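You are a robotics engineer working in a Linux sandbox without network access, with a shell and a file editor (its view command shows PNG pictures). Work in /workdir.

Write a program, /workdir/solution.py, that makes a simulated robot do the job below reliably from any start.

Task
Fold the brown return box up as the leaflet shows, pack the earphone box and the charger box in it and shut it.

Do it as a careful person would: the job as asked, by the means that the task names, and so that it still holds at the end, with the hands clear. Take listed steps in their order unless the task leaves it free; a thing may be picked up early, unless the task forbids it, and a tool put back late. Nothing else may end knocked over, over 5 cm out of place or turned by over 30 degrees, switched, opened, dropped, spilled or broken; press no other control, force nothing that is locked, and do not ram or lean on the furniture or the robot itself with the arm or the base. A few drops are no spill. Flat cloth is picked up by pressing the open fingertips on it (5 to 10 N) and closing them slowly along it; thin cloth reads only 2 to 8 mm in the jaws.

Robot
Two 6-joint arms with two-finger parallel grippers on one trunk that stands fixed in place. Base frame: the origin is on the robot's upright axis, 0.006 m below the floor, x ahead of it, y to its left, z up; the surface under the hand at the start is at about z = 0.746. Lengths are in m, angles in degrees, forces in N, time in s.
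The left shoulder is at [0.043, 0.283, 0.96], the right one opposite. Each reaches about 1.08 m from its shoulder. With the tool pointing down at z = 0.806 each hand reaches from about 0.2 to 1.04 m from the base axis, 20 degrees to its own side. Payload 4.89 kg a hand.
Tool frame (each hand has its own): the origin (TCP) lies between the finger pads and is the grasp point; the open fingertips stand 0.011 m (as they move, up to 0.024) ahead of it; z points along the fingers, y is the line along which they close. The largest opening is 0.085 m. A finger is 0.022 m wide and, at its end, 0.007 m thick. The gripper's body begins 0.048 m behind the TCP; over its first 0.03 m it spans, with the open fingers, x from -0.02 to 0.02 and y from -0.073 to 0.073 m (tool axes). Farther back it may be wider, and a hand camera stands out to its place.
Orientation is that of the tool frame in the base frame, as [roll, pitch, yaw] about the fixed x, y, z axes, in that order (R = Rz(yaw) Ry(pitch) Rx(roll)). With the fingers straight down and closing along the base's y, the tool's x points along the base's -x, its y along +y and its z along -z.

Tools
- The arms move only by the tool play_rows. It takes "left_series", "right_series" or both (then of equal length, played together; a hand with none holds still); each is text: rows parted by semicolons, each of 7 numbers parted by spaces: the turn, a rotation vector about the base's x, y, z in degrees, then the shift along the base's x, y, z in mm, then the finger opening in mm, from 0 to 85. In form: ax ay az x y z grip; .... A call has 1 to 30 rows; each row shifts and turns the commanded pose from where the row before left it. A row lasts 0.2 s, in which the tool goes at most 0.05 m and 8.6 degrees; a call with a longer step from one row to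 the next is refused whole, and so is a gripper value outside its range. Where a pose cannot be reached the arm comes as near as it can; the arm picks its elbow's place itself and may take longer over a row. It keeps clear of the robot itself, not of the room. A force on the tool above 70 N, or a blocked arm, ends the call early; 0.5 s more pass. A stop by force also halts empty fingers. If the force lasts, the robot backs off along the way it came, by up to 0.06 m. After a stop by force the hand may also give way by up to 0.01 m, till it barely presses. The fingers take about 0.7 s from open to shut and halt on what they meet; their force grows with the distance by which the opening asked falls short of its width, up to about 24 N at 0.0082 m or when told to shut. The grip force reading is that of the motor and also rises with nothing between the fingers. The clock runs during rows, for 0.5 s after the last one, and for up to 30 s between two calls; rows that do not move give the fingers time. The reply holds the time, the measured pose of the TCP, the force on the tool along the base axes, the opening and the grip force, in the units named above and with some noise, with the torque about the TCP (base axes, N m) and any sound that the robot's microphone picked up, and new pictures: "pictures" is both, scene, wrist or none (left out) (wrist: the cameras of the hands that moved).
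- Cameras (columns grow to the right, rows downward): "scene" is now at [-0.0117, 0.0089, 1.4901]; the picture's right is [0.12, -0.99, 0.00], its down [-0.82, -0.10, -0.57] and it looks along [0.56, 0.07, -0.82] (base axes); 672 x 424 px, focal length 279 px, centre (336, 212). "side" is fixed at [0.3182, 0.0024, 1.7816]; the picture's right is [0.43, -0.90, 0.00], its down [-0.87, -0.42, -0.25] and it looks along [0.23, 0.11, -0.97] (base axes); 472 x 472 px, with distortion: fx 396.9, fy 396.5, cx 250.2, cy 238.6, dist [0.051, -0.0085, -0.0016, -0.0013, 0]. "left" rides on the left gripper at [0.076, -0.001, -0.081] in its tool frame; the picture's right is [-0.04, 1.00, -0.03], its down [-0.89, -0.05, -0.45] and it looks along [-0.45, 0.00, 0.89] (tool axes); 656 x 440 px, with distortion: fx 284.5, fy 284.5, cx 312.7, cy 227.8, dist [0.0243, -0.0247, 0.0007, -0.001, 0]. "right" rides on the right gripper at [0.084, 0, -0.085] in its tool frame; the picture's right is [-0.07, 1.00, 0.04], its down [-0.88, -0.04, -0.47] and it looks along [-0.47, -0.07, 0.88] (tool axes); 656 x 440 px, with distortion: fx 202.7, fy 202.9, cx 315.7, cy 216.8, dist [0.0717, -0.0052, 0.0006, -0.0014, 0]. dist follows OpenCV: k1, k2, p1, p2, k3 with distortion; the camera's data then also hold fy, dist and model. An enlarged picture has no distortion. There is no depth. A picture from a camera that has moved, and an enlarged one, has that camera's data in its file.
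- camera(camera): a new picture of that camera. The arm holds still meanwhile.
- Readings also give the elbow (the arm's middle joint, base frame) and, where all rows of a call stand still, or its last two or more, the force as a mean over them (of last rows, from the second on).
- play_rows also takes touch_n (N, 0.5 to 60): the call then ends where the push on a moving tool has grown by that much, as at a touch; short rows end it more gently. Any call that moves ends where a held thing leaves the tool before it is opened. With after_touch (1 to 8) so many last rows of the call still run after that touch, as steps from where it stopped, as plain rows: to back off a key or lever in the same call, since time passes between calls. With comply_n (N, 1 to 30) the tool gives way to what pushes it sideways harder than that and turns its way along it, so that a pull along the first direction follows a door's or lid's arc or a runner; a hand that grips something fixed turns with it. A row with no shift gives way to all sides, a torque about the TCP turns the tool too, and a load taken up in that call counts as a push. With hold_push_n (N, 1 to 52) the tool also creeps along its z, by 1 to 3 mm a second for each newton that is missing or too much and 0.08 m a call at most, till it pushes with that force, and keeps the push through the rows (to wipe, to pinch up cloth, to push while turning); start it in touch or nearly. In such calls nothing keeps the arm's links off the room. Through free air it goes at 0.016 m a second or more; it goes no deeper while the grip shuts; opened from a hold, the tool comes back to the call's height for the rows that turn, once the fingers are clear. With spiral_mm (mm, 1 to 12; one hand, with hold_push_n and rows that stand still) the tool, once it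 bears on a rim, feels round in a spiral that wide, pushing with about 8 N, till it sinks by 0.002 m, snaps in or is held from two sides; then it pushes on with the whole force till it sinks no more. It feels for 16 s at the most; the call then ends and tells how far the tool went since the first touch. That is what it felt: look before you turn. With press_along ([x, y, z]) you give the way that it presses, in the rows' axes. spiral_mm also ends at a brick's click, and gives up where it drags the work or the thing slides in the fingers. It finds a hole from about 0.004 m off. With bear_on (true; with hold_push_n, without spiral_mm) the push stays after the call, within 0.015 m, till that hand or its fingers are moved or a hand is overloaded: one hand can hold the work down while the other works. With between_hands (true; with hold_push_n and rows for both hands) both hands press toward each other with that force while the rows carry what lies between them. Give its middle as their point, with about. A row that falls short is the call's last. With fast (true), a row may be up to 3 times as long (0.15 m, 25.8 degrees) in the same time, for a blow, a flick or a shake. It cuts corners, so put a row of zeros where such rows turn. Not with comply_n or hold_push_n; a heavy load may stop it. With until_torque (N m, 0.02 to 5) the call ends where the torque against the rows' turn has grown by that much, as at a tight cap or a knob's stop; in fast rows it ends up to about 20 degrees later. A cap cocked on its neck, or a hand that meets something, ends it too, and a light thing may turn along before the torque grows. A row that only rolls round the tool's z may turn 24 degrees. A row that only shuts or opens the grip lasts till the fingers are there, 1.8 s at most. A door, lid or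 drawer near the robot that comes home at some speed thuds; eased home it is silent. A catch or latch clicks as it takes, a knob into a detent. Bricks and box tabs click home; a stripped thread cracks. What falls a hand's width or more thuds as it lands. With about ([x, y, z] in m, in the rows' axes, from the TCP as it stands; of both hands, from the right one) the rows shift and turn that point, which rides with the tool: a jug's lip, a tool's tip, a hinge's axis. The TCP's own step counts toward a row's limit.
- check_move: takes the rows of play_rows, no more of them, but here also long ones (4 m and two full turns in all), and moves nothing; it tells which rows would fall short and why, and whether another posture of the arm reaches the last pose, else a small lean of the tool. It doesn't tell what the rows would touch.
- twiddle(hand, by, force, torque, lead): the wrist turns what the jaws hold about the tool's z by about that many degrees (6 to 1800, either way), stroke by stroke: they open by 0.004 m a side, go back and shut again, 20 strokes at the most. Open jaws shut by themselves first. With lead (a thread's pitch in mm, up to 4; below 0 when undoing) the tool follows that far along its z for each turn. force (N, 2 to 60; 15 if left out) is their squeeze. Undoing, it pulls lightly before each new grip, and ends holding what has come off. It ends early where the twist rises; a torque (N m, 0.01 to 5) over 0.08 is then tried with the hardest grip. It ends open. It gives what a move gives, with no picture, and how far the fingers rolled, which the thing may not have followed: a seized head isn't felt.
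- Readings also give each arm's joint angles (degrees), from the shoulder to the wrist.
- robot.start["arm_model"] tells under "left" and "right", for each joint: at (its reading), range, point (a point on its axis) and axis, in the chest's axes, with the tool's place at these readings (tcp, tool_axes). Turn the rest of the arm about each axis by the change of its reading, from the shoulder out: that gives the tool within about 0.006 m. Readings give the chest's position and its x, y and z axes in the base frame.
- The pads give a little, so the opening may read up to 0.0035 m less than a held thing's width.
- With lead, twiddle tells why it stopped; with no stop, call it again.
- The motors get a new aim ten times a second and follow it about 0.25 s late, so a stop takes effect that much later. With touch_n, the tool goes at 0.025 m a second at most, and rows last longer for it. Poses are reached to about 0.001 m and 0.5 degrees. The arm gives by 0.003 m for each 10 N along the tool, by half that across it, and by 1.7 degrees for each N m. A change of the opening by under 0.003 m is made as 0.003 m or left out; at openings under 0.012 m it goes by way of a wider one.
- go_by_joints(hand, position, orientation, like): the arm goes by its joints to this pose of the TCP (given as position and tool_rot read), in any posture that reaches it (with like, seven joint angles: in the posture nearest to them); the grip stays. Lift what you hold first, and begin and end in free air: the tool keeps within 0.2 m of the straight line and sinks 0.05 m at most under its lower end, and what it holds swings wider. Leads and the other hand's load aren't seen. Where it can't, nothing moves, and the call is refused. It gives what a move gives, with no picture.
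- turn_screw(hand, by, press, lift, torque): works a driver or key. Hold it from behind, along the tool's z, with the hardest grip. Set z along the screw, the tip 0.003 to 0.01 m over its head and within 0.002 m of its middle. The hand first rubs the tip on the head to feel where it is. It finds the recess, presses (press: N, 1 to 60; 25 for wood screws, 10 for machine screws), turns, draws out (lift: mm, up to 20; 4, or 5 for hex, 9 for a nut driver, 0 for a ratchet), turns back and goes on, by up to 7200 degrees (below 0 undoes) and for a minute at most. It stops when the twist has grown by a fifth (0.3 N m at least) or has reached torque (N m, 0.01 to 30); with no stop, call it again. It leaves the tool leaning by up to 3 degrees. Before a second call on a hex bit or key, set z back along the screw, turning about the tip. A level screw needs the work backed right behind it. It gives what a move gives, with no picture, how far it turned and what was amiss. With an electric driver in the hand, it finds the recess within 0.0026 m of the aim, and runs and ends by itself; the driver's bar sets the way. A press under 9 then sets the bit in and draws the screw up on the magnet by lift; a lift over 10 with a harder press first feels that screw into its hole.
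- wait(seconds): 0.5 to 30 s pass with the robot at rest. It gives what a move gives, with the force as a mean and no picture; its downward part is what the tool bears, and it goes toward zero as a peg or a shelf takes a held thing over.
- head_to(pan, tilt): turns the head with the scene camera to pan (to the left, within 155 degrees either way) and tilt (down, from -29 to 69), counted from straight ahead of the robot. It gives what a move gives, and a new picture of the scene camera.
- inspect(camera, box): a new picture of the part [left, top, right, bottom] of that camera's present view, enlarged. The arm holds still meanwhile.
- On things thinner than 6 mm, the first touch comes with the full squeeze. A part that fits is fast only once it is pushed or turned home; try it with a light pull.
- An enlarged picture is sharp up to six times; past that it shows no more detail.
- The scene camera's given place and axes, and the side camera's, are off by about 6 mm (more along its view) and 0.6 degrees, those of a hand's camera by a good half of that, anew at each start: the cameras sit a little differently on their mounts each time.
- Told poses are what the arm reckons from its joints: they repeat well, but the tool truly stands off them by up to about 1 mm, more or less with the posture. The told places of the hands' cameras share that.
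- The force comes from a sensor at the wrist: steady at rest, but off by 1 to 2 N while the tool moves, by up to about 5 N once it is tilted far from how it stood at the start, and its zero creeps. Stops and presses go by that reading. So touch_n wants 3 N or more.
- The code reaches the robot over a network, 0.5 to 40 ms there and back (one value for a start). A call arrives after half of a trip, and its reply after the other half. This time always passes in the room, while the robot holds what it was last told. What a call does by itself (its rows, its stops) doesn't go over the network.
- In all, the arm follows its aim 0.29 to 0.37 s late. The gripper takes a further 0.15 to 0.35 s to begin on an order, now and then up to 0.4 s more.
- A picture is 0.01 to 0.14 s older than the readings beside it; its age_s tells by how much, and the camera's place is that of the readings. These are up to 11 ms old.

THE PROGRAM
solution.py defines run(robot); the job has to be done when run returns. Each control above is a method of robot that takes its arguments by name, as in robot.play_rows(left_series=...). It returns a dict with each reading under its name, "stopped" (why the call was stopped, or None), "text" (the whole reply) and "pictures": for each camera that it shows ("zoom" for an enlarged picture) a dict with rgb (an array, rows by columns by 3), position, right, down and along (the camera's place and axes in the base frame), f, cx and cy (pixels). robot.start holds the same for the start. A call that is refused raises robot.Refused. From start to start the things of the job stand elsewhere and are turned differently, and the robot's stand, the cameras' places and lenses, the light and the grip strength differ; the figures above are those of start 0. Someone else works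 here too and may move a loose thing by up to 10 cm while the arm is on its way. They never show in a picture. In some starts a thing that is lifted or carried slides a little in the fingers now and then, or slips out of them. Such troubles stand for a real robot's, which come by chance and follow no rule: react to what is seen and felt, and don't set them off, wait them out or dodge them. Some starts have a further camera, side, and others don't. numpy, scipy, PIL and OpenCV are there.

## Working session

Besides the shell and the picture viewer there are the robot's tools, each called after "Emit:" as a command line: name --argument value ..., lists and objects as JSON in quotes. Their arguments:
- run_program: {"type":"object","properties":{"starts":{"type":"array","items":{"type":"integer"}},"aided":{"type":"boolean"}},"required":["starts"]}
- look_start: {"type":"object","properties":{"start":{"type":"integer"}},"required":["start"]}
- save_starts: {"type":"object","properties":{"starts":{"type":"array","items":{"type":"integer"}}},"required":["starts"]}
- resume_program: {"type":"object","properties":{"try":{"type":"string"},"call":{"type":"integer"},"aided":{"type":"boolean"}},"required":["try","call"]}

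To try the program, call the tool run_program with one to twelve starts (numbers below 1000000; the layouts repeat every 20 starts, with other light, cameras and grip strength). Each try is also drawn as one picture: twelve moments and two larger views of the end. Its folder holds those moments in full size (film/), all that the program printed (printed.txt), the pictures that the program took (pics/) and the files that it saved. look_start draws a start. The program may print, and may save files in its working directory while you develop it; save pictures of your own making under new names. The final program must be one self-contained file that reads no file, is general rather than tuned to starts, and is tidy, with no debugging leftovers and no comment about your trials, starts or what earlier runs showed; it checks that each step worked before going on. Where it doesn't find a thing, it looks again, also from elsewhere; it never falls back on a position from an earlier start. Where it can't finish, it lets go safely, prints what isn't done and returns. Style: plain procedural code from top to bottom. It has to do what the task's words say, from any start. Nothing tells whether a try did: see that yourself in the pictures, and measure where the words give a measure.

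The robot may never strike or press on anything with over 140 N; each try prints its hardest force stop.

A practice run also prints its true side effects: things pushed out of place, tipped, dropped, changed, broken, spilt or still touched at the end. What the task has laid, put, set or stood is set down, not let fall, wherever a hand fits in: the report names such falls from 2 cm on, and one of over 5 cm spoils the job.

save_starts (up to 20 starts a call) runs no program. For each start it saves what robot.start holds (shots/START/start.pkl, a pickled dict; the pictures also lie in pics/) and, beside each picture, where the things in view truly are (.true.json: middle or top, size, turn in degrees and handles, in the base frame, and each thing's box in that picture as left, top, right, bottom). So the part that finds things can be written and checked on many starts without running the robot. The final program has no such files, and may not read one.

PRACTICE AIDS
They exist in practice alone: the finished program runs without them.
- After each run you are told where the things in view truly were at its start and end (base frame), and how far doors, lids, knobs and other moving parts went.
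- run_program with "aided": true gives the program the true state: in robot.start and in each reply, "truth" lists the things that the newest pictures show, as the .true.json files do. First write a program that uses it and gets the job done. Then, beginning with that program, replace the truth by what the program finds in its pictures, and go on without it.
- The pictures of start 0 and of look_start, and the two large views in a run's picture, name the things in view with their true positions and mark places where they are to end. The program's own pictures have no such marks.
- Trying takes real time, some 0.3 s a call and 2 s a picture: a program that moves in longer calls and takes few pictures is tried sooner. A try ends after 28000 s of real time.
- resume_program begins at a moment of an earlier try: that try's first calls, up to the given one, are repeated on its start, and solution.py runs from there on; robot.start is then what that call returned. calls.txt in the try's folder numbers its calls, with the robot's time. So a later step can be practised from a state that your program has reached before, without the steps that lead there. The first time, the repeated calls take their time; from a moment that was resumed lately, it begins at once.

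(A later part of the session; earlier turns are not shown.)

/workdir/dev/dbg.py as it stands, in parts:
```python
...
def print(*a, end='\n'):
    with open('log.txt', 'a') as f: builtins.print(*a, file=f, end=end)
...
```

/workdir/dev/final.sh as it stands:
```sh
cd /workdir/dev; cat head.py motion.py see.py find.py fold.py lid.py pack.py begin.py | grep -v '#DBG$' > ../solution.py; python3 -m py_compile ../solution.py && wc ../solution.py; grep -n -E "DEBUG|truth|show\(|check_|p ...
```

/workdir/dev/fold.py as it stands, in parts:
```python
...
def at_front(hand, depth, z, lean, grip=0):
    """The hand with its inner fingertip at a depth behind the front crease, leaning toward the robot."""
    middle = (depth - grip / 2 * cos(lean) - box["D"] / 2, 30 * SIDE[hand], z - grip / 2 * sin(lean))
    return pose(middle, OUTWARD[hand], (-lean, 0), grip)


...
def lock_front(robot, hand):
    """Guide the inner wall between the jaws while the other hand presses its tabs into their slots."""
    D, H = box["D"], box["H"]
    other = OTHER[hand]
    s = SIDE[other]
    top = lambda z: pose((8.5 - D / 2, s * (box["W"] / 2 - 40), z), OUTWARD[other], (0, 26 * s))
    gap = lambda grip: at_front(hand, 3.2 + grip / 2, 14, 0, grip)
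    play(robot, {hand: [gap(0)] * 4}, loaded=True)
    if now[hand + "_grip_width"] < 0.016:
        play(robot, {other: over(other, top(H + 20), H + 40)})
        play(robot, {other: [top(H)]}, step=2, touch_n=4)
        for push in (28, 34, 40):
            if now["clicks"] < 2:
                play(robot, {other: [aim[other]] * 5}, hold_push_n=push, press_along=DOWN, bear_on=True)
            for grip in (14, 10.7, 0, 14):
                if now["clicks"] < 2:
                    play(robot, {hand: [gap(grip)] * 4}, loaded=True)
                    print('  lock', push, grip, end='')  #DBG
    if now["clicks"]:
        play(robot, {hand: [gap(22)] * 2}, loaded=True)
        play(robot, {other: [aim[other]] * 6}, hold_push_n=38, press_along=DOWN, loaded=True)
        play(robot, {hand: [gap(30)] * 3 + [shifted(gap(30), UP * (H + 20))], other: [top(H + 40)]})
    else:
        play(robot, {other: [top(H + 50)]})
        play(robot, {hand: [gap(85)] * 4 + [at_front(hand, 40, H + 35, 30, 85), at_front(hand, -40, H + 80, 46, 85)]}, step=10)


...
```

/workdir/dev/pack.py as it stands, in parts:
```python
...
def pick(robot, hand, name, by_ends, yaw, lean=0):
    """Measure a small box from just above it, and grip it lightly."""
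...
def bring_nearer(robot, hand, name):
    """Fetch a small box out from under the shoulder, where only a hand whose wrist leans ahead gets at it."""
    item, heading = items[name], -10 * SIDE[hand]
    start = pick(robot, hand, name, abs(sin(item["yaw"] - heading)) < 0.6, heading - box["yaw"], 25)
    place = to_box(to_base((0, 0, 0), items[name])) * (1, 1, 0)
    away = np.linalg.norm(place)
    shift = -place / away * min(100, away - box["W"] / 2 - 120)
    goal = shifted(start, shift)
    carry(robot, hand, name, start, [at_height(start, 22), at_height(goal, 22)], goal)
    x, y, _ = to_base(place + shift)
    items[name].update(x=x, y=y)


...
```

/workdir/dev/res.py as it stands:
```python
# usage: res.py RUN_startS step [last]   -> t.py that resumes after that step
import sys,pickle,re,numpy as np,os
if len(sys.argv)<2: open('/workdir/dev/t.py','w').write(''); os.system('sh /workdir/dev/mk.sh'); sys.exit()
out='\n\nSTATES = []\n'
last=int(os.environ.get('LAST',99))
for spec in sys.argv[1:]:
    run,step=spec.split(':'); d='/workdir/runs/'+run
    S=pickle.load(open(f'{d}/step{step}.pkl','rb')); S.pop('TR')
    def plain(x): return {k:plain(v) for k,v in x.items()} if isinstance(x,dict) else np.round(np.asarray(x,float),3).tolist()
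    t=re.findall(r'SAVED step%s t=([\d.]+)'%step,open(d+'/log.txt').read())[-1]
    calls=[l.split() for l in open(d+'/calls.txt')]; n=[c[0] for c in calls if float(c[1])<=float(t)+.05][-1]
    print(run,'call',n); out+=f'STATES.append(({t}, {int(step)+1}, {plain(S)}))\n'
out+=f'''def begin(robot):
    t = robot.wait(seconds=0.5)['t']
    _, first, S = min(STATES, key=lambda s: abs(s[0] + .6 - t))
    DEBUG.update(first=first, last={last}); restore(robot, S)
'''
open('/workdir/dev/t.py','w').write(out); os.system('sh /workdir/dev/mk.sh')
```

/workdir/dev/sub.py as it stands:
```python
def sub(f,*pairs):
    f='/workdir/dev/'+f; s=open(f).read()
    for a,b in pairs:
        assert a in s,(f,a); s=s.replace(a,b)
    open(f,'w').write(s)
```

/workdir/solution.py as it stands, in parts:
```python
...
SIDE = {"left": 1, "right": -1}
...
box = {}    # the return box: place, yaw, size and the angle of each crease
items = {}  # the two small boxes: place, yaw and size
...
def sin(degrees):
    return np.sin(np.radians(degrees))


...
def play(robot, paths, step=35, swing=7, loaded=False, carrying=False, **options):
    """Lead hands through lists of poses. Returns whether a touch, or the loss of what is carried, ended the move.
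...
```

View /workdir/tmp/fs.png

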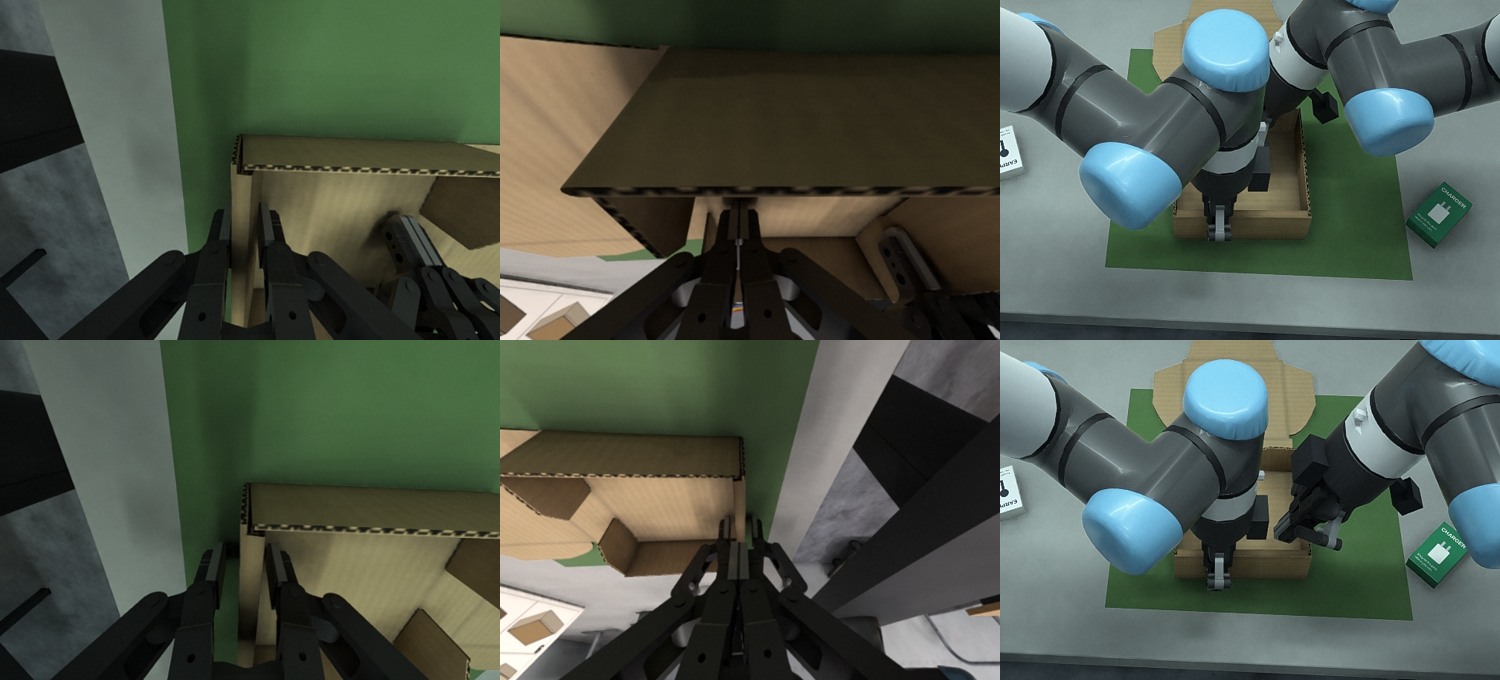

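```bash
cd /workdir && python3 - <<'EOF'
import glob,re
for f in sorted(glob.glob('runs/04[3-7]_*/log.txt')+glob.glob('runs/057_*/log.txt')):
    t=open(f).read()
    out=[]
    for m in re.finditer(r'rolled t=\d+ \| l \[(.*?)\] err.*? F \[(.*?)\] w ([\d.]+)(.*?)(SAVED|TROUBLE)',t,re.S):
        out.append('w%s F[%s] n%d %s'%(m.group(3),' '.join(m.group(2).split()[::2]),m.group(4).count('lock'),m.group(5)[0]))
    print(f.split('/')[1],' ; '.join(out))
EOF
cat dev/lid.py | grep -v '#DBG$'
```

```text
043_start1 w20.0 F[6.7 3.4] n0 T ; w15.1 F[5.6 0.5] n0 S
043_start10 w15.2 F[7.8 3.8] n1 S
043_start11 w13.3 F[6.6 -0.2] n4 S
043_start13 w19.5 F[6.2 5.6] n0 T ; w16.8 F[7.4 1.2] n1 S
043_start19 w13.5 F[-0.2 -0.3] n0 S
043_start3 w15.6 F[4.2 3.2] n1 S
044_start11 w15.6 F[1. 5.6] n1 S
044_start20 w15.7 F[7.9 2.8] n1 S
044_start22 w17.3 F[8.7 2.9] n0 S
044_start24 w17.2 F[6.9 3.] n1 S
044_start26 w16.4 F[8.2 0.6] n1 S
044_start27 w13.2 F[5.7 4.3] n1 S
044_start32 w20.5 F[8.7 0.5] n0 T ; w17.1 F[4.2 1.4] n1 S
044_start35 w17.1 F[5.5 0.4] n1 S
045_start40 w14.8 F[4.7 2.8] n0 S
045_start42 w18.0 F[6.1 2.1] n0 T ; w11.2 F[0.1 0.] n12 S
045_start45 w16.8 F[7.9 1.4] n1 S
045_start46 w15.2 F[2.2 3.1] n1 S
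045_start48 w12.0 F[2.4 1.5] n1 S
045_start49 w20.8 F[8.3 2.1] n0 T ; w17.6 F[4.1 4.3] n1 S
045_start56 w20.1 F[11.8 1.1] n0 T ; w16.5 F[5.1 1.9] n0 S
045_start58 w19.2 F[5.3 4.6] n0 T ; w16.8 F[6.1 0.4] n1 S
046_start3 
047_start61 w15.2 F[3.6 4.4] n1 S
047_start63 w16.8 F[5.9 2.7] n1 S
047_start64 w16.8 F[8.2 1.1] n1 S
047_start67 w15.1 F[8. 3.4] n1 S
047_start70 w19.5 F[10.6 1.2] n0 T ; w16.0 F[6.8 0.5] n1 S
047_start71 w16.4 F[5.6 1.1] n1 S
047_start72 w19.2 F[8.2 1.8] n0 T ; w12.1 F[-1. -1.] n0 S
047_start73 w19.2 F[8.1 2.5] n0 T ; w13.6 F[5.4 1.5] n1 S
047_start74 w19.9 F[8.8 0.3] n0 T ; w16.8 F[7. 0.7] n1 S
047_start75 w14.3 F[2.4 3.6] n1 S
047_start77 w15.2 F[4.3 5.8] n1 S
047_start79 w14.9 F[5.7 1.2] n1 S
057_start6849 w12.4 F[2. 4.8] n1 S
057_start9379 w14.4 F[7.7 1.3] n1 S


# ---------------------------------------------------------------- folding the back wall and the lid

def hold_lid(robot, hand):
    """Pin the lid flat, which tips the tray up by as much as the back crease is bent."""
    box.update({"base": box["base"] + box["back wall"], "back wall": 0})
    hold(robot, hand, box["D"] / 2 + box["H"] + 75, 25 * SIDE[hand])


def on_tray(reach, height, tilt):
    """A point of the tray, at a reach from the back crease, when the tray is tipped about that crease."""
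    return np.array([box["D"] / 2 - reach * cos(tilt) + height * sin(tilt), 0, CARD / 2 + reach * sin(tilt) + height * cos(tilt)])


def fold_back(robot):
    """Fold the back crease square by tipping the tray up on it, and set the tray down again."""
    D, H = box["D"], box["H"]

    def front(tilt, gap):
        lean = np.interp(tilt, (30, 90), (25, 5))
        return pose(on_tray(D + CARD / 2 + gap, 14, tilt) - (6 * cos(lean), 0, 6 * sin(lean)), OUTWARD["right"], (-lean, 0))

    def top(tilt):
        return pose(on_tray(D - 3.2, H + CARD / 2, tilt) + (6 * min(1, tilt / 30), -30, 3), OUTWARD["right"], (0, -15))

    make_room(robot)
    hold_lid(robot, "left")
    play(robot, {"right": over("right", front(0, 12)) + [front(0, 4)]})
    play(robot, {"right": [front(0, -3)] * 3}, step=2)
    play(robot, {"right": [front(tilt, -3) for tilt in range(0, 91, 3)] + [front(90, -3)] * 3}, step=12, loaded=True)
    play(robot, {"right": [front(tilt, -3) for tilt in range(90, 44, -3)] + [front(45, 25)]}, step=12, loaded=True)
    stand_back(robot, ["right"])
    if read_crease(locate(robot, [{"base": 40}, {"base": 0}]), "base") < 20:
        raise Trouble("the back crease has not folded")
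    play(robot, {"right": over("right", top(62), 190)})
    play(robot, {"right": [top(tilt) for tilt in (*range(60, -1, -4), 0, 0, 0, 0, 3, 6, 9, 12, 16, 20)]}, step=12)
    play(robot, {"left": [at_height(aim["left"], 45)]}, step=5)
    review(robot, [{"back wall": 5}, {"back wall": 25}])


def fold_lid(robot):
    """Crease the lid's two wings and its flap; the flap is left springy, so that it holds the lid shut."""
    W, D, H = box["W"], box["D"], box["H"]
    make_room(robot)
    for hand, s in SIDE.items():
        if box.get(hand + " wing", 0) < 80:
            hold_lid(robot, OTHER[hand])
            hinge = (D / 2 + H + 0.6 * (D - 10), s * (W / 2 - 4.4))
            fold_panel(robot, hand, hand + " wing", hinge, (0, s), span("wing"), 180, {hand + " wing": 102})
    hand = "left" if to_base((1.5 * D + H, 0, 0))[1] > 0 else "right"
    hold_lid(robot, OTHER[hand])
    fold_panel(robot, hand, "flap", (1.5 * D + H - 10, 40 * SIDE[hand]), (1, 0), span("flap"), 108, {"flap": 62}, 0)


# ---------------------------------------------------------------- shutting the lid

def cover_point(angles, along, v):
    """A point of the last of back wall, lid and flap whose angles are given."""
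    slopes = np.cumsum(angles)
    lengths = np.append([box["H"], box["D"] - 10][:len(slopes) - 1], along)
    return box["D"] / 2 + lengths @ cos(slopes), v, CARD / 2 + lengths @ sin(slopes)


def on_cover(hand, angles, along, v, lean, gap=0):
    """The shut hand on the outside of back wall, lid or flap; v and the second lean count toward the hand's own side."""
    s = SIDE[hand]
    normal = (sin(sum(angles)), 0, -cos(sum(angles)))
    return touching(cover_point(angles, along, s * v), normal, OUTWARD[hand], (lean[0], s * lean[1]), CARD / 2 + gap)


def about_back_crease(start, angle):
    hinge = to_base((box["D"] / 2, 0, CARD / 2))
    swing = turn(turn(UP, box["yaw"])[:, 1], -angle)
    return hinge + swing @ (start[0] - hinge), swing @ start[1], start[2]


def peg(back, lid, gap=0, share=1):
    """The right hand reaching in from its side behind the lid, a share of the way to the lid's far edge."""
    lean = np.interp(back + lid - 60 * (1 - share), (75, 125), (50, 22))
    knuckle = (27 * cos(lean) + 6) * max(0, cos(back + lid))
    along = share * (box["D"] - 28 - 17 * sin(min(90, back + lid)))
    return on_cover("right", (back, lid), along, box["W"] / 2 - 25, (0, lean), gap + knuckle)


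def lift_lid(robot):
    """Lift the lying lid by its left wing and get the right hand under it."""
    W, D, H = box["W"], box["D"], box["H"]

    def wing(grip):
        rotation = pose((0, 0, 0), 0, (0, -6))[1] @ turn((0, 1, 0), 18)
        return to_base((D / 2 + H + 0.6 * (D - 10), W / 2 - 6.5, 24)) - rotation[:, 2] * tip_ahead(grip), rotation, grip

    back = box["back wall"]
    play(robot, {"left": over("left", about_back_crease(wing(36), back), 150) + [about_back_crease(wing(0), back)] * 6})
    play(robot, {"left": [about_back_crease(wing(0), a) for a in np.linspace(back, 36, 10)]}, step=12)
    if now["left_grip_width"] < 0.001:
        raise Trouble("the lid's wing is not between the fingers")
    play(robot, {"right": over("right", shifted(peg(24, 0), (0, -60, 0)), 170) + [peg(24, 0), peg(34, 0)]})
    free = about_back_crease(wing(30), 36)
    play(robot, {"left": [free] * 5 + [(free[0] - 45 * free[1][:, 2],) + free[1:]]})
    locate(robot, [{"back wall": 33}])


def pin_front(robot):
    press(robot, "left", (7 - box["D"] / 2, 30, box["H"]), (-45, 0), 20)


def raise_lid(robot):
    """Sweep the straight lid up over the box with the right hand."""
    if box["back wall"] < 36:
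        lift_lid(robot)
    else:
        behind = [shifted(peg(box["back wall"] + a, box["lid"]), -7 * UP) for a in (-9, 0, 4)]
        play(robot, {"right": over("right", behind[0], 240) + behind})
        box["back wall"] += 9
    pin_front(robot)
    first, upright, last = (box["back wall"], box["lid"]), (90, box["lid"]), (92, lid_angle(34))
    sweep = *np.linspace(first, upright, 12), *np.linspace(upright, last, 12)
    play(robot, {"right": [peg(*angles) for angles in sweep]}, step=15)


def bend_flap_again(robot):
    """Pinch the flap, bend it over by leading the lid back, and stand the lid up again."""
    def at_flap(angles, grip=0, along=16):
        return pose(cover_point(angles, along, 25), OUTWARD["left"], (90 - sum(angles), 0), grip)

    first, bent, last = (box["back wall"], box["lid"], box["flap"]), (20, 20, 116), (65, 28, 55)
    clear = span("flap") + 25
    press(robot, "right", (4 - box["D"] / 2, 40 - box["W"] / 2, box["H"]), (0, -35), 25)
    play(robot, {"left": over("left", at_flap(first, 60, clear), 270) + [at_flap(first, 60)] + [at_flap(first)] * 5})
    play(robot, {"left": [at_flap(angles) for angles in np.linspace(first, bent, 12)]}, step=15)
    dwell(robot, "left", 9)
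    back = [at_flap(angles) for angles in np.linspace(bent, last, 12)]
    play(robot, {"left": back + [at_flap(last, 60)] * 5 + [at_flap(last, 60, clear)]}, step=15)
    review_lid(robot)
    if box["flap"] < 45 or box["back wall"] < 24:
        raise Trouble("the flap and the back wall do not stay folded")


def raise_bent_lid(robot):
    """A lid that is already bent would drive its wings onto the ears: push it near its crease, then stroke along it."""
    if box["flap"] < 45 or box["back wall"] < 24:
        bend_flap_again(robot)
    low = lambda back, gap=0: peg(back, box["lid"], gap, 0.16)
    pin_front(robot)
    behind = low(box["back wall"] - 4, 8)
    if touch_down(robot, "right", shifted(behind, (0, -60, 0))):
        raise Trouble("something lies in the fingers' way")
    play(robot, {"right": [behind] + [low(back) for back in np.linspace(box["back wall"], 92, 12)]}, step=6)
    play(robot, {"right": [peg(92, lid_angle(25))]}, step=6, loaded=True)


def lid_angle(height):
    """The lid's angle at which the flap's edge hangs at a height over the front wall."""
    return np.degrees(np.arccos((span("flap") + CARD / 2 + height) / (box["D"] - 10)))


def tuck_flap(robot):
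    """Bend the flap in behind the front wall with the left hand, and hand the lid over to the right."""
    H = box["H"]
    along = span("flap") - 16
    flap = lambda height, bend, lean, gap=0: on_cover("left", (90, lid_angle(height), bend), along, 20, (-lean, 8), gap)
    rear = lambda z, gap: on_cover("right", (90,), z, -20, (0, 26), gap)
    top = lambda height, gap=0: peg(92, lid_angle(height), gap)
    on_wall = lambda depth, height: pose((depth - box["D"] / 2, 20, H + height), OUTWARD["left"], (-40, 5))
    rest = min(box["flap"], 58)
    if tip("left")[2] < H - 4:
        raise Trouble("the box has slid from under the fingertips")
    sync("left")
    off_wall = [shifted(aim["left"], shift) for shift in ((-8, 0, 12), (-55, 0, 18))]
    play(robot, {"left": off_wall + [shifted(flap(14, rest, 15), (-45, 0, 20))]})
    play(robot, {"right": [top(25), top(14), top(14)]}, step=8)
    play(robot, {"left": [flap(14, rest, 15, 25)] + [flap(14, bend, 15) for bend in np.linspace(rest, 64, 4)]}, step=8)
    play(robot, {"right": [top(14, 25), rear(H + 50, 25), rear(H - 22, 25)]})
    play(robot, {"right": [rear(H - 22, 0)]}, step=5)
    play(robot, {"left": [flap(13, 80, 25), flap(12, 95, 32), flap(10, 112, 35)]}, step=3, swing=3, loaded=True)
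    play(robot, {"left": [flap(2, 112, 35), flap(-5, 112, 35), on_wall(8, 8)]}, step=3, loaded=True)
    play(robot, {"left": [aim["left"]] * 5}, loaded=True, hold_push_n=14, bear_on=True, press_along=DOWN)
    play(robot, {"right": [rear(H - 22, 10), rear(H + 40, 10), top(-10, 30)]})
    play(robot, {"right": [top(-18)]}, step=5)
    play(robot, {"left": [on_wall(5, 11), on_wall(-8, 14), on_wall(-50, 45)]}, step=8)


def press_lid(robot):
    """Press the lid down level with the walls, and feel that it gets there."""
    play(robot, {"right": [peg(92, 83), peg(90, 87)] + [peg(90, 90, -1)] * 6}, step=3, loaded=True)
    short = (measured("right")[0] - aim["right"][0])[2]
    play(robot, {"right": [peg(90, 90, 60)]}, step=8)
    if short > 4:
        raise Trouble("the lid does not go right down")


def review_lid(robot):
    """See how back wall, lid and flap stand, which takes a look from the side as well."""
    cover = lambda *angles: dict(zip(("back wall", "lid", "flap"), angles))
    shapes = [cover(88, 91, 88), cover(86, 79, 95), cover(85, 60, 50), cover(68, 50, 50), cover(50, 50, 30), cover(50, 35, 58),
              cover(33, 30, 58), cover(42, 1, 58), cover(25, 1, 58), cover(10, 1, 58)]
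    front = review(robot, shapes)
    side = from_above(robot, "left", to_base((40, 230, 0)), box["yaw"] + OUTWARD["left"])
    ajar = [cover(back, lid, box["flap"]) for back in range(4, 80, 8) for lid in range(1, 62, 10)]
    read_shape(side, shapes[:3] if box["back wall"] > 80 else ajar)
    if box["lid"] < 70:
        read_crease(side, "flap", range(10, 71, 10))
    box.update(refine([front, side], box, carton, brownness, {"x": 5, "y": 5, "yaw": 2, **cover(8, 8, 8)})[1])
    stand_back(robot)


def shut_lid(robot):
    """Shut the lid from wherever it stands, and see that it stays shut with both hands away."""
    try:
        if box["lid"] < 70:
            make_room(robot)
            if box["lid"] < 16:
                raise_lid(robot)
            else:
                raise_bent_lid(robot)
            tuck_flap(robot)
        else:
            play(robot, {"right": over("right", peg(92, 70), 140)})
        press_lid(robot)
    finally:
        review_lid(robot)
    if box["back wall"] + box["lid"] < 173:
        raise Trouble("the lid does not stay shut")
```

```bash
cd /workdir && python3 - <<'EOF'
import sys; sys.path.insert(0,'dev')
from sub import sub
sub('fold.py',('''        play(robot, {hand: [gap(85)] * 4 + [at_front(hand, 40, H + 35, 30, 85), at_front(hand, -40, H + 80, 46, 85)]}, step=10)
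''','''        wide = at_front(hand, 46, 21, 0, 85)  # high enough for fingers that are late to open
        play(robot, {hand: [wide] * 6 + [at_front(hand, 40, H + 35, 30, 85), at_front(hand, -40, H + 80, 46, 85)]}, step=10)
'''))
sub('pack.py',('''    item, heading = items[name], -10 * SIDE[hand]
    start = pick(robot, hand, name, abs(sin(item["yaw"] - heading)) < 0.6, heading - box["yaw"], 25)
''','''    heading = -10 * SIDE[hand]
    by_ends = abs(sin(items[name]["yaw"] - heading)) < 0.6
    start = pick(robot, hand, name, by_ends, heading - box["yaw"], 25)
'''))
EOF
python3 dev/res.py; sh dev/final.sh; cp solution.py final_061.py; rm -rf dev_bak_061; cp -r dev dev_bak_061
```

```text
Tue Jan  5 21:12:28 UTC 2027
 1262  8473 61548 ../solution.py
140:    return "fall short" not in robot.check_move(**{hand + "_series": row_text(aim[hand], goal)})["text"]
237:def footprint(item):
245:    return [to_base(corners * (*footprint(state), state["height"]), state)]
557:    return np.min([(abs(to_box(points, item)[..., :2]) - footprint(item) / 2).max(-1)
1133:    size = footprint(find_item(robot, name))[int(by_ends)]
1261:            print(f"Stopped, because {trouble}. Not done: " + "; ".join(name for name, _ in STEPS[i:]) + ".")
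```

Emit:
run_program --starts '[41021,42104,43207,44310,45412,46514,47615,48717,49809,50919,51022,52128]'

```text
start 41021: the program ran to its end; ended at 870 s after 356 calls; force stops 0; side effects: none; picture: runs/061_start41021/film.png
truly, at the start (base frame, m): brown return box middle [0.53, 0.007, 0.747], turned -106.0 degrees; earphone box middle [0.427, 0.237, 0.755], turned 152.0 degrees; brown return box inside top [0.531, 0.007, 0.748], turned -106.0 degrees; charger box middle [0.506, -0.242, 0.755], turned 137.0 degrees; brown return box right lid wing middle [0.691, -0.153, 0.747], turned to 0.0 degrees (shut 90.0, open 0.0); leaflet middle [0.915, 0.291, 0.878], turned -85.0 degrees; brown return box left side middle [0.563, 0.123, 0.747], turned to -0.0 degrees (shut 90.0, open 0.0); teal t-shirt middle [0.738, -0.588, 0.785], its own corners (two of the hem, then the upper outer ends) [[0.722, -0.555, 0.751], [0.711, -0.58, 0.751], [0.764, -0.658, 0.751], [0.66, -0.496, 0.75]], the middle of its top edge [0.761, -0.531, 0.753], 19% lying open; brown return box right back ear middle [0.591, -0.135, 0.747], turned to 0.0 degrees (shut 90.0, open 0.0); brown return box left back ear middle [0.658, 0.095, 0.747], turned to 0.0 degrees (shut 90.0, open 0.0); brown return box left front ear middle [0.466, 0.15, 0.747], turned to -0.0 degrees (shut 90.0, open 0.0); returns basket middle [0.732, -0.583, 0.768], turned -84.0 degrees; green plug middle [0.522, 0.502, 0.75], turned -86.0 degrees; brown return box left lid wing middle [0.751, 0.057, 0.747], turned to 0.0 degrees (shut 90.0, open 0.0); brown return box right side middle [0.496, -0.108, 0.747], turned to -0.0 degrees (shut 90.0, open 0.0); brown return box lid middle [0.718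, -0.047, 0.747], turned to 0.0 degrees (shut 90.0, open 0.0)
truly, at the end (base frame, m): brown return box middle [0.474, 0.001, 0.747], turned -92.0 degrees; earphone box middle [0.478, 0.044, 0.758], turned 89.0 degrees; brown return box inside top [0.476, 0.001, 0.748], turned -92.0 degrees; charger box middle [0.478, -0.027, 0.758], turned 89.0 degrees; green lead middle [0.371, 0.491, 0.748]; green plug middle [0.522, 0.502, 0.75], turned -86.0 degrees; green plug middle [0.456, 0.557, 0.75], turned -78.0 degrees; black plug middle [0.498, 0.642, 0.75], turned -74.0 degrees; black lead middle [0.352, 0.666, 0.748]; brown return box left side middle [0.477, 0.093, 0.775], turned to 90.0 degrees (shut 90.0, open 0.0); brown return box right side middle [0.472, -0.092, 0.775], turned to 90.0 degrees (shut 90.0, open 0.0); brown return box left lid wing middle [0.481, 0.086, 0.781], turned to 96.0 degrees (shut 90.0, open 0.0); brown return box right lid wing middle [0.476, -0.083, 0.781], turned to 102.2 degrees (shut 90.0, open 0.0); brown return box left front ear middle [0.407, 0.064, 0.775], turned to 89.6 degrees (shut 90.0, open 0.0); brown return box right front ear middle [0.403, -0.059, 0.775], turned to 89.6 degrees (shut 90.0, open 0.0); brown return box right back ear middle [0.542, -0.064, 0.775], turned to 89.5 degrees (shut 90.0, open 0.0)
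truly, parts that move: brown return box right lid wing turns from 90 (shut) to 0 (open) degrees: 0 at the start, 0 to 172 on the way, 102.2 at the end; brown return box left side turns from 90 (shut) to 0 (open) degrees: -0 at the start, -0 to 160.3 on the way, 90 at the end; brown return box right back ear turns from 90 (shut) to 0 (open) degrees: 0 at the start, -77.1 to 162.8 on the way, 89.5 at the end; brown return box left back ear turns from 90 (shut) to 0 (open) degrees: 0 at the start, -76.4 to 162.2 on the way, 89.5 at the end; brown return box left front ear turns from 90 (shut) to 0 (open) degrees: -0 at the start, -76.7 to 156.3 on the way, 89.6 at the end; brown return box left lid wing turns from 90 (shut) to 0 (open) degrees: 0 at the start, 0 to 172 on the way, 96 at the end; brown return box right side turns from 90 (shut) to 0 (open) degrees: -0 at the start, -0 to 160.6 on the way, 90 at the end; brown return box lid turns from 90 (shut) to 0 (open) degrees: 0 at the start, -0.6 to 92.9 on the way, 92.9 at the end

start 42104: the program ran to its end; ended at 933 s after 376 calls; force stops 0; side effects: none; picture: runs/061_start42104/film.png
truly, at the start (base frame, m): brown return box middle [0.575, 0.032, 0.748], turned -81.0 degrees; earphone box middle [0.455, 0.37, 0.755], turned -97.0 degrees; brown return box inside top [0.576, 0.032, 0.749], turned -81.0 degrees; charger box middle [0.57, -0.204, 0.756], turned -42.0 degrees; brown return box left side middle [0.555, 0.15, 0.748], turned to 0.0 degrees (shut 90.0, open 0.0); brown return box left front ear middle [0.457, 0.134, 0.748], turned to -0.0 degrees (shut 90.0, open 0.0); brown return box left back ear middle [0.649, 0.166, 0.748], turned to 0.0 degrees (shut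 90.0, open 0.0); brown return box right side middle [0.594, -0.087, 0.748], turned to 0.0 degrees (shut 90.0, open 0.0); brown return box right front ear middle [0.497, -0.103, 0.748], turned to -0.0 degrees (shut 90.0, open 0.0); brown return box front wall middle [0.48, 0.016, 0.748], turned to -0.0 degrees (shut 90.0, open 0.0); brown return box wall top middle [0.452, 0.011, 0.748], turned to -0.0 degrees (shut 90.0, open 0.0); brown return box back wall middle [0.669, 0.047, 0.748], turned to -0.0 degrees (shut 90.0, open 0.0); brown return box inner wall middle [0.424, 0.007, 0.748], turned to -0.0 degrees (shut 90.0, open 0.0); brown return box left lid wing middle [0.743, 0.171, 0.748], turned to 0.0 degrees (shut 90.0, open 0.0); brown return box right back ear middle [0.688, -0.071, 0.748], turned to 0.0 degrees (shut 90.0, open 0.0); brown return box lid middle [0.758, 0.062, 0.748], turned to 0.0 degrees (shut 90.0, open 0.0)
truly, at the end (base frame, m): brown return box middle [0.498, -0.002, 0.748], turned -91.0 degrees; earphone box middle [0.5, 0.044, 0.758], turned -90.0 degrees; brown return box inside top [0.5, -0.002, 0.749], turned -91.0 degrees; charger box middle [0.502, -0.022, 0.759], turned -91.0 degrees; green plug middle [0.557, 0.567, 0.751], turned -81.0 degrees; green lead middle [0.451, 0.627, 0.749]; brown return box right side middle [0.497, -0.097, 0.773], turned to 89.9 degrees (shut 90.0, open 0.0); green plug middle [0.591, 0.637, 0.751], turned -115.0 degrees; brown return box left side middle [0.499, 0.093, 0.773], turned to 89.9 degrees (shut 90.0, open 0.0); brown return box right lid wing middle [0.502, -0.089, 0.779], turned to 101.9 degrees (shut 90.0, open 0.0); brown return box left lid wing middle [0.503, 0.087, 0.779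], turned to 95.7 degrees (shut 90.0, open 0.0); brown return box right front ear middle [0.43, -0.064, 0.773], turned to 89.6 degrees (shut 90.0, open 0.0); brown return box left front ear middle [0.432, 0.062, 0.773], turned to 89.6 degrees (shut 90.0, open 0.0); teal t-shirt middle [0.723, -0.53, 0.786], its own corners (two of the hem, then the upper outer ends) [[0.71, -0.496, 0.752], [0.697, -0.52, 0.752], [0.744, -0.602, 0.751], [0.653, -0.433, 0.751]], the middle of its top edge [0.75, -0.475, 0.754], 19% lying open; returns basket middle [0.718, -0.524, 0.768], turned -88.0 degrees; black plug middle [0.543, 0.719, 0.751], turned -80.0 degrees
truly, parts that move: brown return box left side turns from 90 (shut) to 0 (open) degrees: 0 at the start, 0 to 159.6 on the way, 89.9 at the end; brown return box left front ear turns from 90 (shut) to 0 (open) degrees: -0 at the start, -74.8 to 157.5 on the way, 89.6 at the end; brown return box left back ear turns from 90 (shut) to 0 (open) degrees: 0 at the start, -74.6 to 162.3 on the way, 89.4 at the end; brown return box right side turns from 90 (shut) to 0 (open) degrees: 0 at the start, 0 to 159.7 on the way, 89.9 at the end; brown return box right front ear turns from 90 (shut) to 0 (open) degrees: -0 at the start, -74.9 to 157.7 on the way, 89.6 at the end; brown return box front wall turns from 90 (shut) to 0 (open) degrees: -0 at the start, -0.1 to 90.5 on the way, 89.5 at the end; brown return box wall top turns from 90 (shut) to 0 (open) degrees: -0 at the start, -0.5 to 97.2 on the way, 93.8 at the end; brown return box back wall turns from 90 (shut) to 0 (open) degrees: -0 at the start, -0.2 to 90.5 on the way, 87.6 at the end

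start 43207: the program ran to its end; ended at 945 s after 385 calls; force stops 0; side effects: none; picture: runs/061_start43207/film.png
truly, at the start (base frame, m): brown return box middle [0.466, -0.011, 0.738], turned -86.0 degrees; earphone box middle [0.401, 0.253, 0.745], turned -80.0 degrees; brown return box inside top [0.468, -0.011, 0.739], turned -86.0 degrees; charger box middle [0.525, -0.25, 0.745], turned 172.0 degrees; brown return box left lid wing middle [0.647, 0.096, 0.738], turned to 0.0 degrees (shut 90.0, open 0.0); brown return box left back ear middle [0.553, 0.101, 0.738], turned to 0.0 degrees (shut 90.0, open 0.0); leaflet middle [0.884, 0.293, 0.869], turned -77.0 degrees; brown return box left side middle [0.459, 0.095, 0.738], turned to -0.0 degrees (shut 90.0, open 0.0); brown return box lid middle [0.651, 0.001, 0.738], turned to 0.0 degrees (shut 90.0, open 0.0); brown return box back wall middle [0.561, -0.005, 0.738], turned to -0.0 degrees (shut 90.0, open 0.0); brown return box lid flap middle [0.736, 0.007, 0.738], turned to 0.0 degrees (shut 90.0, open 0.0); brown return box right back ear middle [0.567, -0.111, 0.738], turned to 0.0 degrees (shut 90.0, open 0.0); brown return box right lid wing middle [0.66, -0.094, 0.738], turned to 0.0 degrees (shut 90.0, open 0.0); teal t-shirt middle [0.705, -0.584, 0.776], its own corners (two of the hem, then the upper outer ends) [[0.689, -0.551, 0.742], [0.678, -0.576, 0.742], [0.73, -0.655, 0.741], [0.628, -0.492, 0.741]], the middle of its top edge [0.728, -0.527, 0.743], 19% lying open; brown return box right side middle [0.473, -0.117, 0.738], turned to -0.0 degrees (shut 90.0, open 0.0); returns basket middle [0.699, -0.579, 0.759], turned -84.0 degrees
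truly, at the end (base frame, m): brown return box middle [0.468, 0.001, 0.738], turned -91.0 degrees; earphone box middle [0.471, 0.036, 0.748], turned -90.0 degrees; brown return box inside top [0.469, 0.001, 0.739], turned -91.0 degrees; charger box middle [0.473, -0.031, 0.748], turned 90.0 degrees; green plug middle [0.452, 0.535, 0.741], turned -134.0 degrees; green lead middle [0.355, 0.617, 0.739]; green plug middle [0.496, 0.615, 0.741], turned -109.0 degrees; black plug middle [0.502, 0.687, 0.741], turned -118.0 degrees; brown return box left side middle [0.468, 0.082, 0.763], turned to 89.9 degrees (shut 90.0, open 0.0); brown return box right side middle [0.467, -0.08, 0.763], turned to 89.9 degrees (shut 90.0, open 0.0); brown return box left lid wing middle [0.472, 0.076, 0.769], turned to 95.8 degrees (shut 90.0, open 0.0); brown return box right lid wing middle [0.471, -0.071, 0.769], turned to 102.1 degrees (shut 90.0, open 0.0); black lead middle [0.366, 0.718, 0.739]; brown return box left front ear middle [0.402, 0.055, 0.763], turned to 89.6 degrees (shut 90.0, open 0.0); brown return box right front ear middle [0.401, -0.051, 0.763], turned to 89.6 degrees (shut 90.0, open 0.0); teal t-shirt middle [0.705, -0.584, 0.776], its own corners (two of the hem, then the upper outer ends) [[0.689, -0.551, 0.742], [0.678, -0.576, 0.742], [0.73, -0.655, 0.741], [0.628, -0.492, 0.741]], the middle of its top edge [0.728, -0.527, 0.743], 19% lying open
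truly, parts that move: brown return box left lid wing turns from 90 (shut) to 0 (open) degrees: 0 at the start, 0 to 172 on the way, 95.8 at the end; brown return box left back ear turns from 90 (shut) to 0 (open) degrees: 0 at the start, -75.8 to 162.4 on the way, 89.5 at the end; brown return box left side turns from 90 (shut) to 0 (open) degrees: -0 at the start, -0 to 160 on the way, 89.9 at the end; brown return box lid turns from 90 (shut) to 0 (open) degrees: 0 at the start, -0.6 to 92.7 on the way, 92.7 at the end; brown return box back wall turns from 90 (shut) to 0 (open) degrees: -0 at the start, -0.2 to 90.5 on the way, 87.6 at the end; brown return box lid flap turns from 90 (shut) to 0 (open) degrees: 0 at the start, 0 to 111.7 on the way, 87 at the end; brown return box right back ear turns from 90 (shut) to 0 (open) degrees: 0 at the start, -76.6 to 160.7 on the way, 89.5 at the end; brown return box right lid wing turns from 90 (shut) to 0 (open) degrees: 0 at the start, 0 to 172 on the way, 102.1 at the end

start 44310: the program ran to its end; ended at 864 s after 352 calls; force stops 0; side effects: none; picture: runs/061_start44310/film.png
truly, at the start (base frame, m): brown return box middle [0.516, -0.032, 0.735], turned -73.0 degrees; earphone box middle [0.599, 0.225, 0.743], turned -140.0 degrees; brown return box inside top [0.518, -0.031, 0.737], turned -73.0 degrees; charger box middle [0.493, -0.287, 0.743], turned -42.0 degrees; brown return box left back ear middle [0.583, 0.102, 0.735], turned to 0.0 degrees (shut 90.0, open 0.0); brown return box right side middle [0.548, -0.136, 0.735], turned to -0.0 degrees (shut 90.0, open 0.0); brown return box left lid wing middle [0.683, 0.121, 0.735], turned to 0.0 degrees (shut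 90.0, open 0.0); brown return box right front ear middle [0.45, -0.166, 0.735], turned to -0.0 degrees (shut 90.0, open 0.0); brown return box left side middle [0.485, 0.073, 0.735], turned to -0.0 degrees (shut 90.0, open 0.0); brown return box right back ear middle [0.646, -0.106, 0.735], turned to 0.0 degrees (shut 90.0, open 0.0); brown return box back wall middle [0.615, -0.002, 0.735], turned to -0.0 degrees (shut 90.0, open 0.0); brown return box lid middle [0.709, 0.026, 0.735], turned to 0.0 degrees (shut 90.0, open 0.0); brown return box left front ear middle [0.387, 0.043, 0.735], turned to -0.0 degrees (shut 90.0, open 0.0); brown return box lid flap middle [0.798, 0.054, 0.735], turned to 0.0 degrees (shut 90.0, open 0.0); brown return box front wall middle [0.418, -0.062, 0.735], turned to -0.0 degrees (shut 90.0, open 0.0); brown return box right lid wing middle [0.74, -0.067, 0.735], turned to 0.0 degrees (shut 90.0, open 0.0)
truly, at the end (base frame, m): brown return box middle [0.484, -0.02, 0.735], turned -90.0 degrees; earphone box middle [0.486, 0.017, 0.746], turned -90.0 degrees; brown return box inside top [0.486, -0.02, 0.737], turned -90.0 degrees; charger box middle [0.488, -0.053, 0.746], turned -90.0 degrees; green lead middle [0.487, 0.494, 0.736]; brown return box right side middle [0.483, -0.103, 0.761], turned to 89.8 degrees (shut 90.0, open 0.0); brown return box right lid wing middle [0.487, -0.094, 0.768], turned to 102.2 degrees (shut 90.0, open 0.0); black lead middle [0.512, 0.68, 0.736]; brown return box right front ear middle [0.409, -0.074, 0.761], turned to 89.6 degrees (shut 90.0, open 0.0); teal t-shirt middle [0.634, -0.656, 0.774], its own corners (two of the hem, then the upper outer ends) [[0.625, -0.62, 0.74], [0.609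, -0.642, 0.74], [0.644, -0.73, 0.739], [0.576, -0.55, 0.739]], the middle of its top edge [0.667, -0.605, 0.741], 19% lying open; brown return box left side middle [0.484, 0.064, 0.761], turned to 89.8 degrees (shut 90.0, open 0.0); brown return box left lid wing middle [0.488, 0.057, 0.768], turned to 95.7 degrees (shut 90.0, open 0.0); returns basket middle [0.629, -0.65, 0.758], turned -96.0 degrees; brown return box right back ear middle [0.557, -0.075, 0.761], turned to 89.5 degrees (shut 90.0, open 0.0); brown return box wall top middle [0.41, -0.019, 0.787], turned to 93.9 degrees (shut 90.0, open 0.0); brown return box left front ear middle [0.41, 0.036, 0.761], turned to 89.6 degrees (shut 90.0, open 0.0)
truly, parts that move: brown return box left back ear turns from 90 (shut) to 0 (open) degrees: 0 at the start, -74.7 to 159.6 on the way, 89.5 at the end; brown return box right side turns from 90 (shut) to 0 (open) degrees: -0 at the start, -0 to 159.6 on the way, 89.8 at the end; brown return box left lid wing turns from 90 (shut) to 0 (open) degrees: 0 at the start, 0 to 172 on the way, 95.7 at the end; brown return box right front ear turns from 90 (shut) to 0 (open) degrees: -0 at the start, -74.7 to 158.5 on the way, 89.6 at the end; brown return box left side turns from 90 (shut) to 0 (open) degrees: -0 at the start, -0 to 159.6 on the way, 89.8 at the end; brown return box right back ear turns from 90 (shut) to 0 (open) degrees: 0 at the start, -74.8 to 161.6 on the way, 89.5 at the end; brown return box back wall turns from 90 (shut) to 0 (open) degrees: -0 at the start, -0.2 to 90.5 on the way, 87.6 at the end; brown return box lid turns from 90 (shut) to 0 (open) degrees: 0 at the start, -1.1 to 92.2 on the way, 92.2 at the end

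start 45412: the program ran to its end; ended at 888 s after 367 calls; force stops 0; side effects: none; picture: runs/061_start45412/film.png
truly, at the start (base frame, m): brown return box middle [0.515, -0.064, 0.748], turned -111.0 degrees; earphone box middle [0.517, 0.189, 0.756], turned 156.0 degrees; brown return box inside top [0.517, -0.064, 0.75], turned -111.0 degrees; charger box middle [0.485, -0.284, 0.756], turned 75.0 degrees; brown return box right back ear middle [0.565, -0.211, 0.748], turned to 0.0 degrees (shut 90.0, open 0.0); brown return box right lid wing middle [0.663, -0.236, 0.748], turned to 0.0 degrees (shut 90.0, open 0.0); brown return box right side middle [0.473, -0.176, 0.748], turned to -0.0 degrees (shut 90.0, open 0.0); brown return box back wall middle [0.609, -0.1, 0.748], turned to -0.0 degrees (shut 90.0, open 0.0); brown return box lid middle [0.698, -0.133, 0.748], turned to 0.0 degrees (shut 90.0, open 0.0); brown return box left front ear middle [0.464, 0.084, 0.748], turned to -0.0 degrees (shut 90.0, open 0.0); brown return box left side middle [0.558, 0.048, 0.748], turned to -0.0 degrees (shut 90.0, open 0.0); brown return box right front ear middle [0.379, -0.14, 0.748], turned to -0.0 degrees (shut 90.0, open 0.0); brown return box lid flap middle [0.783, -0.166, 0.748], turned to 0.0 degrees (shut 90.0, open 0.0); brown return box left back ear middle [0.65, 0.013, 0.748], turned to 0.0 degrees (shut 90.0, open 0.0); brown return box front wall middle [0.421, -0.028, 0.748], turned to -0.0 degrees (shut 90.0, open 0.0); brown return box left lid wing middle [0.74, -0.033, 0.748], turned to 0.0 degrees (shut 90.0, open 0.0)
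truly, at the end (base frame, m): brown return box middle [0.465, -0.049, 0.748], turned -98.0 degrees; earphone box middle [0.474, -0.008, 0.759], turned 82.0 degrees; brown return box inside top [0.466, -0.05, 0.75], turned -98.0 degrees; charger box middle [0.464, -0.075, 0.759], turned 82.0 degrees; green lead middle [0.459, 0.53, 0.749]; black lead middle [0.464, 0.593, 0.751]; green plug middle [0.583, 0.524, 0.752], turned -87.0 degrees; brown return box right side middle [0.451, -0.141, 0.776], turned to 90.0 degrees (shut 90.0, open 0.0); brown return box right lid wing middle [0.456, -0.132, 0.782], turned to 102.3 degrees (shut 90.0, open 0.0); green plug middle [0.589, 0.561, 0.752], turned -86.0 degrees; black plug middle [0.567, 0.589, 0.751], turned -57.0 degrees; brown return box right front ear middle [0.387, -0.1, 0.776], turned to 89.6 degrees (shut 90.0, open 0.0); brown return box right back ear middle [0.525, -0.122, 0.776], turned to 89.5 degrees (shut 90.0, open 0.0); brown return box lid middle [0.472, -0.05, 0.802], turned to 92.8 degrees (shut 90.0, open 0.0); brown return box wall top middle [0.396, -0.039, 0.803], turned to 94.0 degrees (shut 90.0, open 0.0); black plug middle [0.598, 0.66, 0.751], turned -71.0 degrees
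truly, parts that move: brown return box right back ear turns from 90 (shut) to 0 (open) degrees: 0 at the start, -77.7 to 163 on the way, 89.5 at the end; brown return box right lid wing turns from 90 (shut) to 0 (open) degrees: 0 at the start, 0 to 172 on the way, 102.3 at the end; brown return box right side turns from 90 (shut) to 0 (open) degrees: -0 at the start, -0 to 160.7 on the way, 90 at the end; brown return box back wall turns from 90 (shut) to 0 (open) degrees: -0 at the start, -0.5 to 90.4 on the way, 87.8 at the end; brown return box lid turns from 90 (shut) to 0 (open) degrees: 0 at the start, -0.3 to 92.8 on the way, 92.8 at the end; brown return box left front ear turns from 90 (shut) to 0 (open) degrees: -0 at the start, -75.7 to 156.7 on the way, 89.6 at the end; brown return box left side turns from 90 (shut) to 0 (open) degrees: -0 at the start, -0 to 160.1 on the way, 90 at the end; brown return box right front ear turns from 90 (shut) to 0 (open) degrees: -0 at the start, -77.9 to 156.1 on the way, 89.6 at the end

start 46514: the program ran to its end; ended at 1117 s after 477 calls; force stops 0; side effects: none; picture: runs/061_start46514/film.png
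truly, at the start (base frame, m): brown return box middle [0.482, 0.05, 0.74], turned -109.0 degrees; earphone box middle [0.433, 0.421, 0.748], turned -8.0 degrees; brown return box inside top [0.484, 0.049, 0.742], turned -109.0 degrees; charger box middle [0.332, -0.132, 0.747], turned -148.0 degrees; leaflet middle [0.852, 0.315, 0.871], turned -77.0 degrees; brown return box right back ear middle [0.544, -0.088, 0.74], turned to 0.0 degrees (shut 90.0, open 0.0); brown return box right lid wing middle [0.649, -0.113, 0.74], turned to 0.0 degrees (shut 90.0, open 0.0); brown return box right side middle [0.446, -0.054, 0.74], turned to -0.0 degrees (shut 90.0, open 0.0); brown return box back wall middle [0.583, 0.015, 0.74], turned to -0.0 degrees (shut 90.0, open 0.0); brown return box lid middle [0.678, -0.019, 0.74], turned to 0.0 degrees (shut 90.0, open 0.0); brown return box right front ear middle [0.349, -0.019, 0.74], turned to -0.0 degrees (shut 90.0, open 0.0); green plug middle [0.508, 0.611, 0.744], turned -91.0 degrees; brown return box left back ear middle [0.617, 0.119, 0.74], turned to 0.0 degrees (shut 90.0, open 0.0); brown return box lid flap middle [0.77, -0.051, 0.74], turned to 0.0 degrees (shut 90.0, open 0.0); brown return box left side middle [0.519, 0.154, 0.74], turned to -0.0 degrees (shut 90.0, open 0.0); brown return box left lid wing middle [0.714, 0.073, 0.74], turned to 0.0 degrees (shut 90.0, open 0.0)
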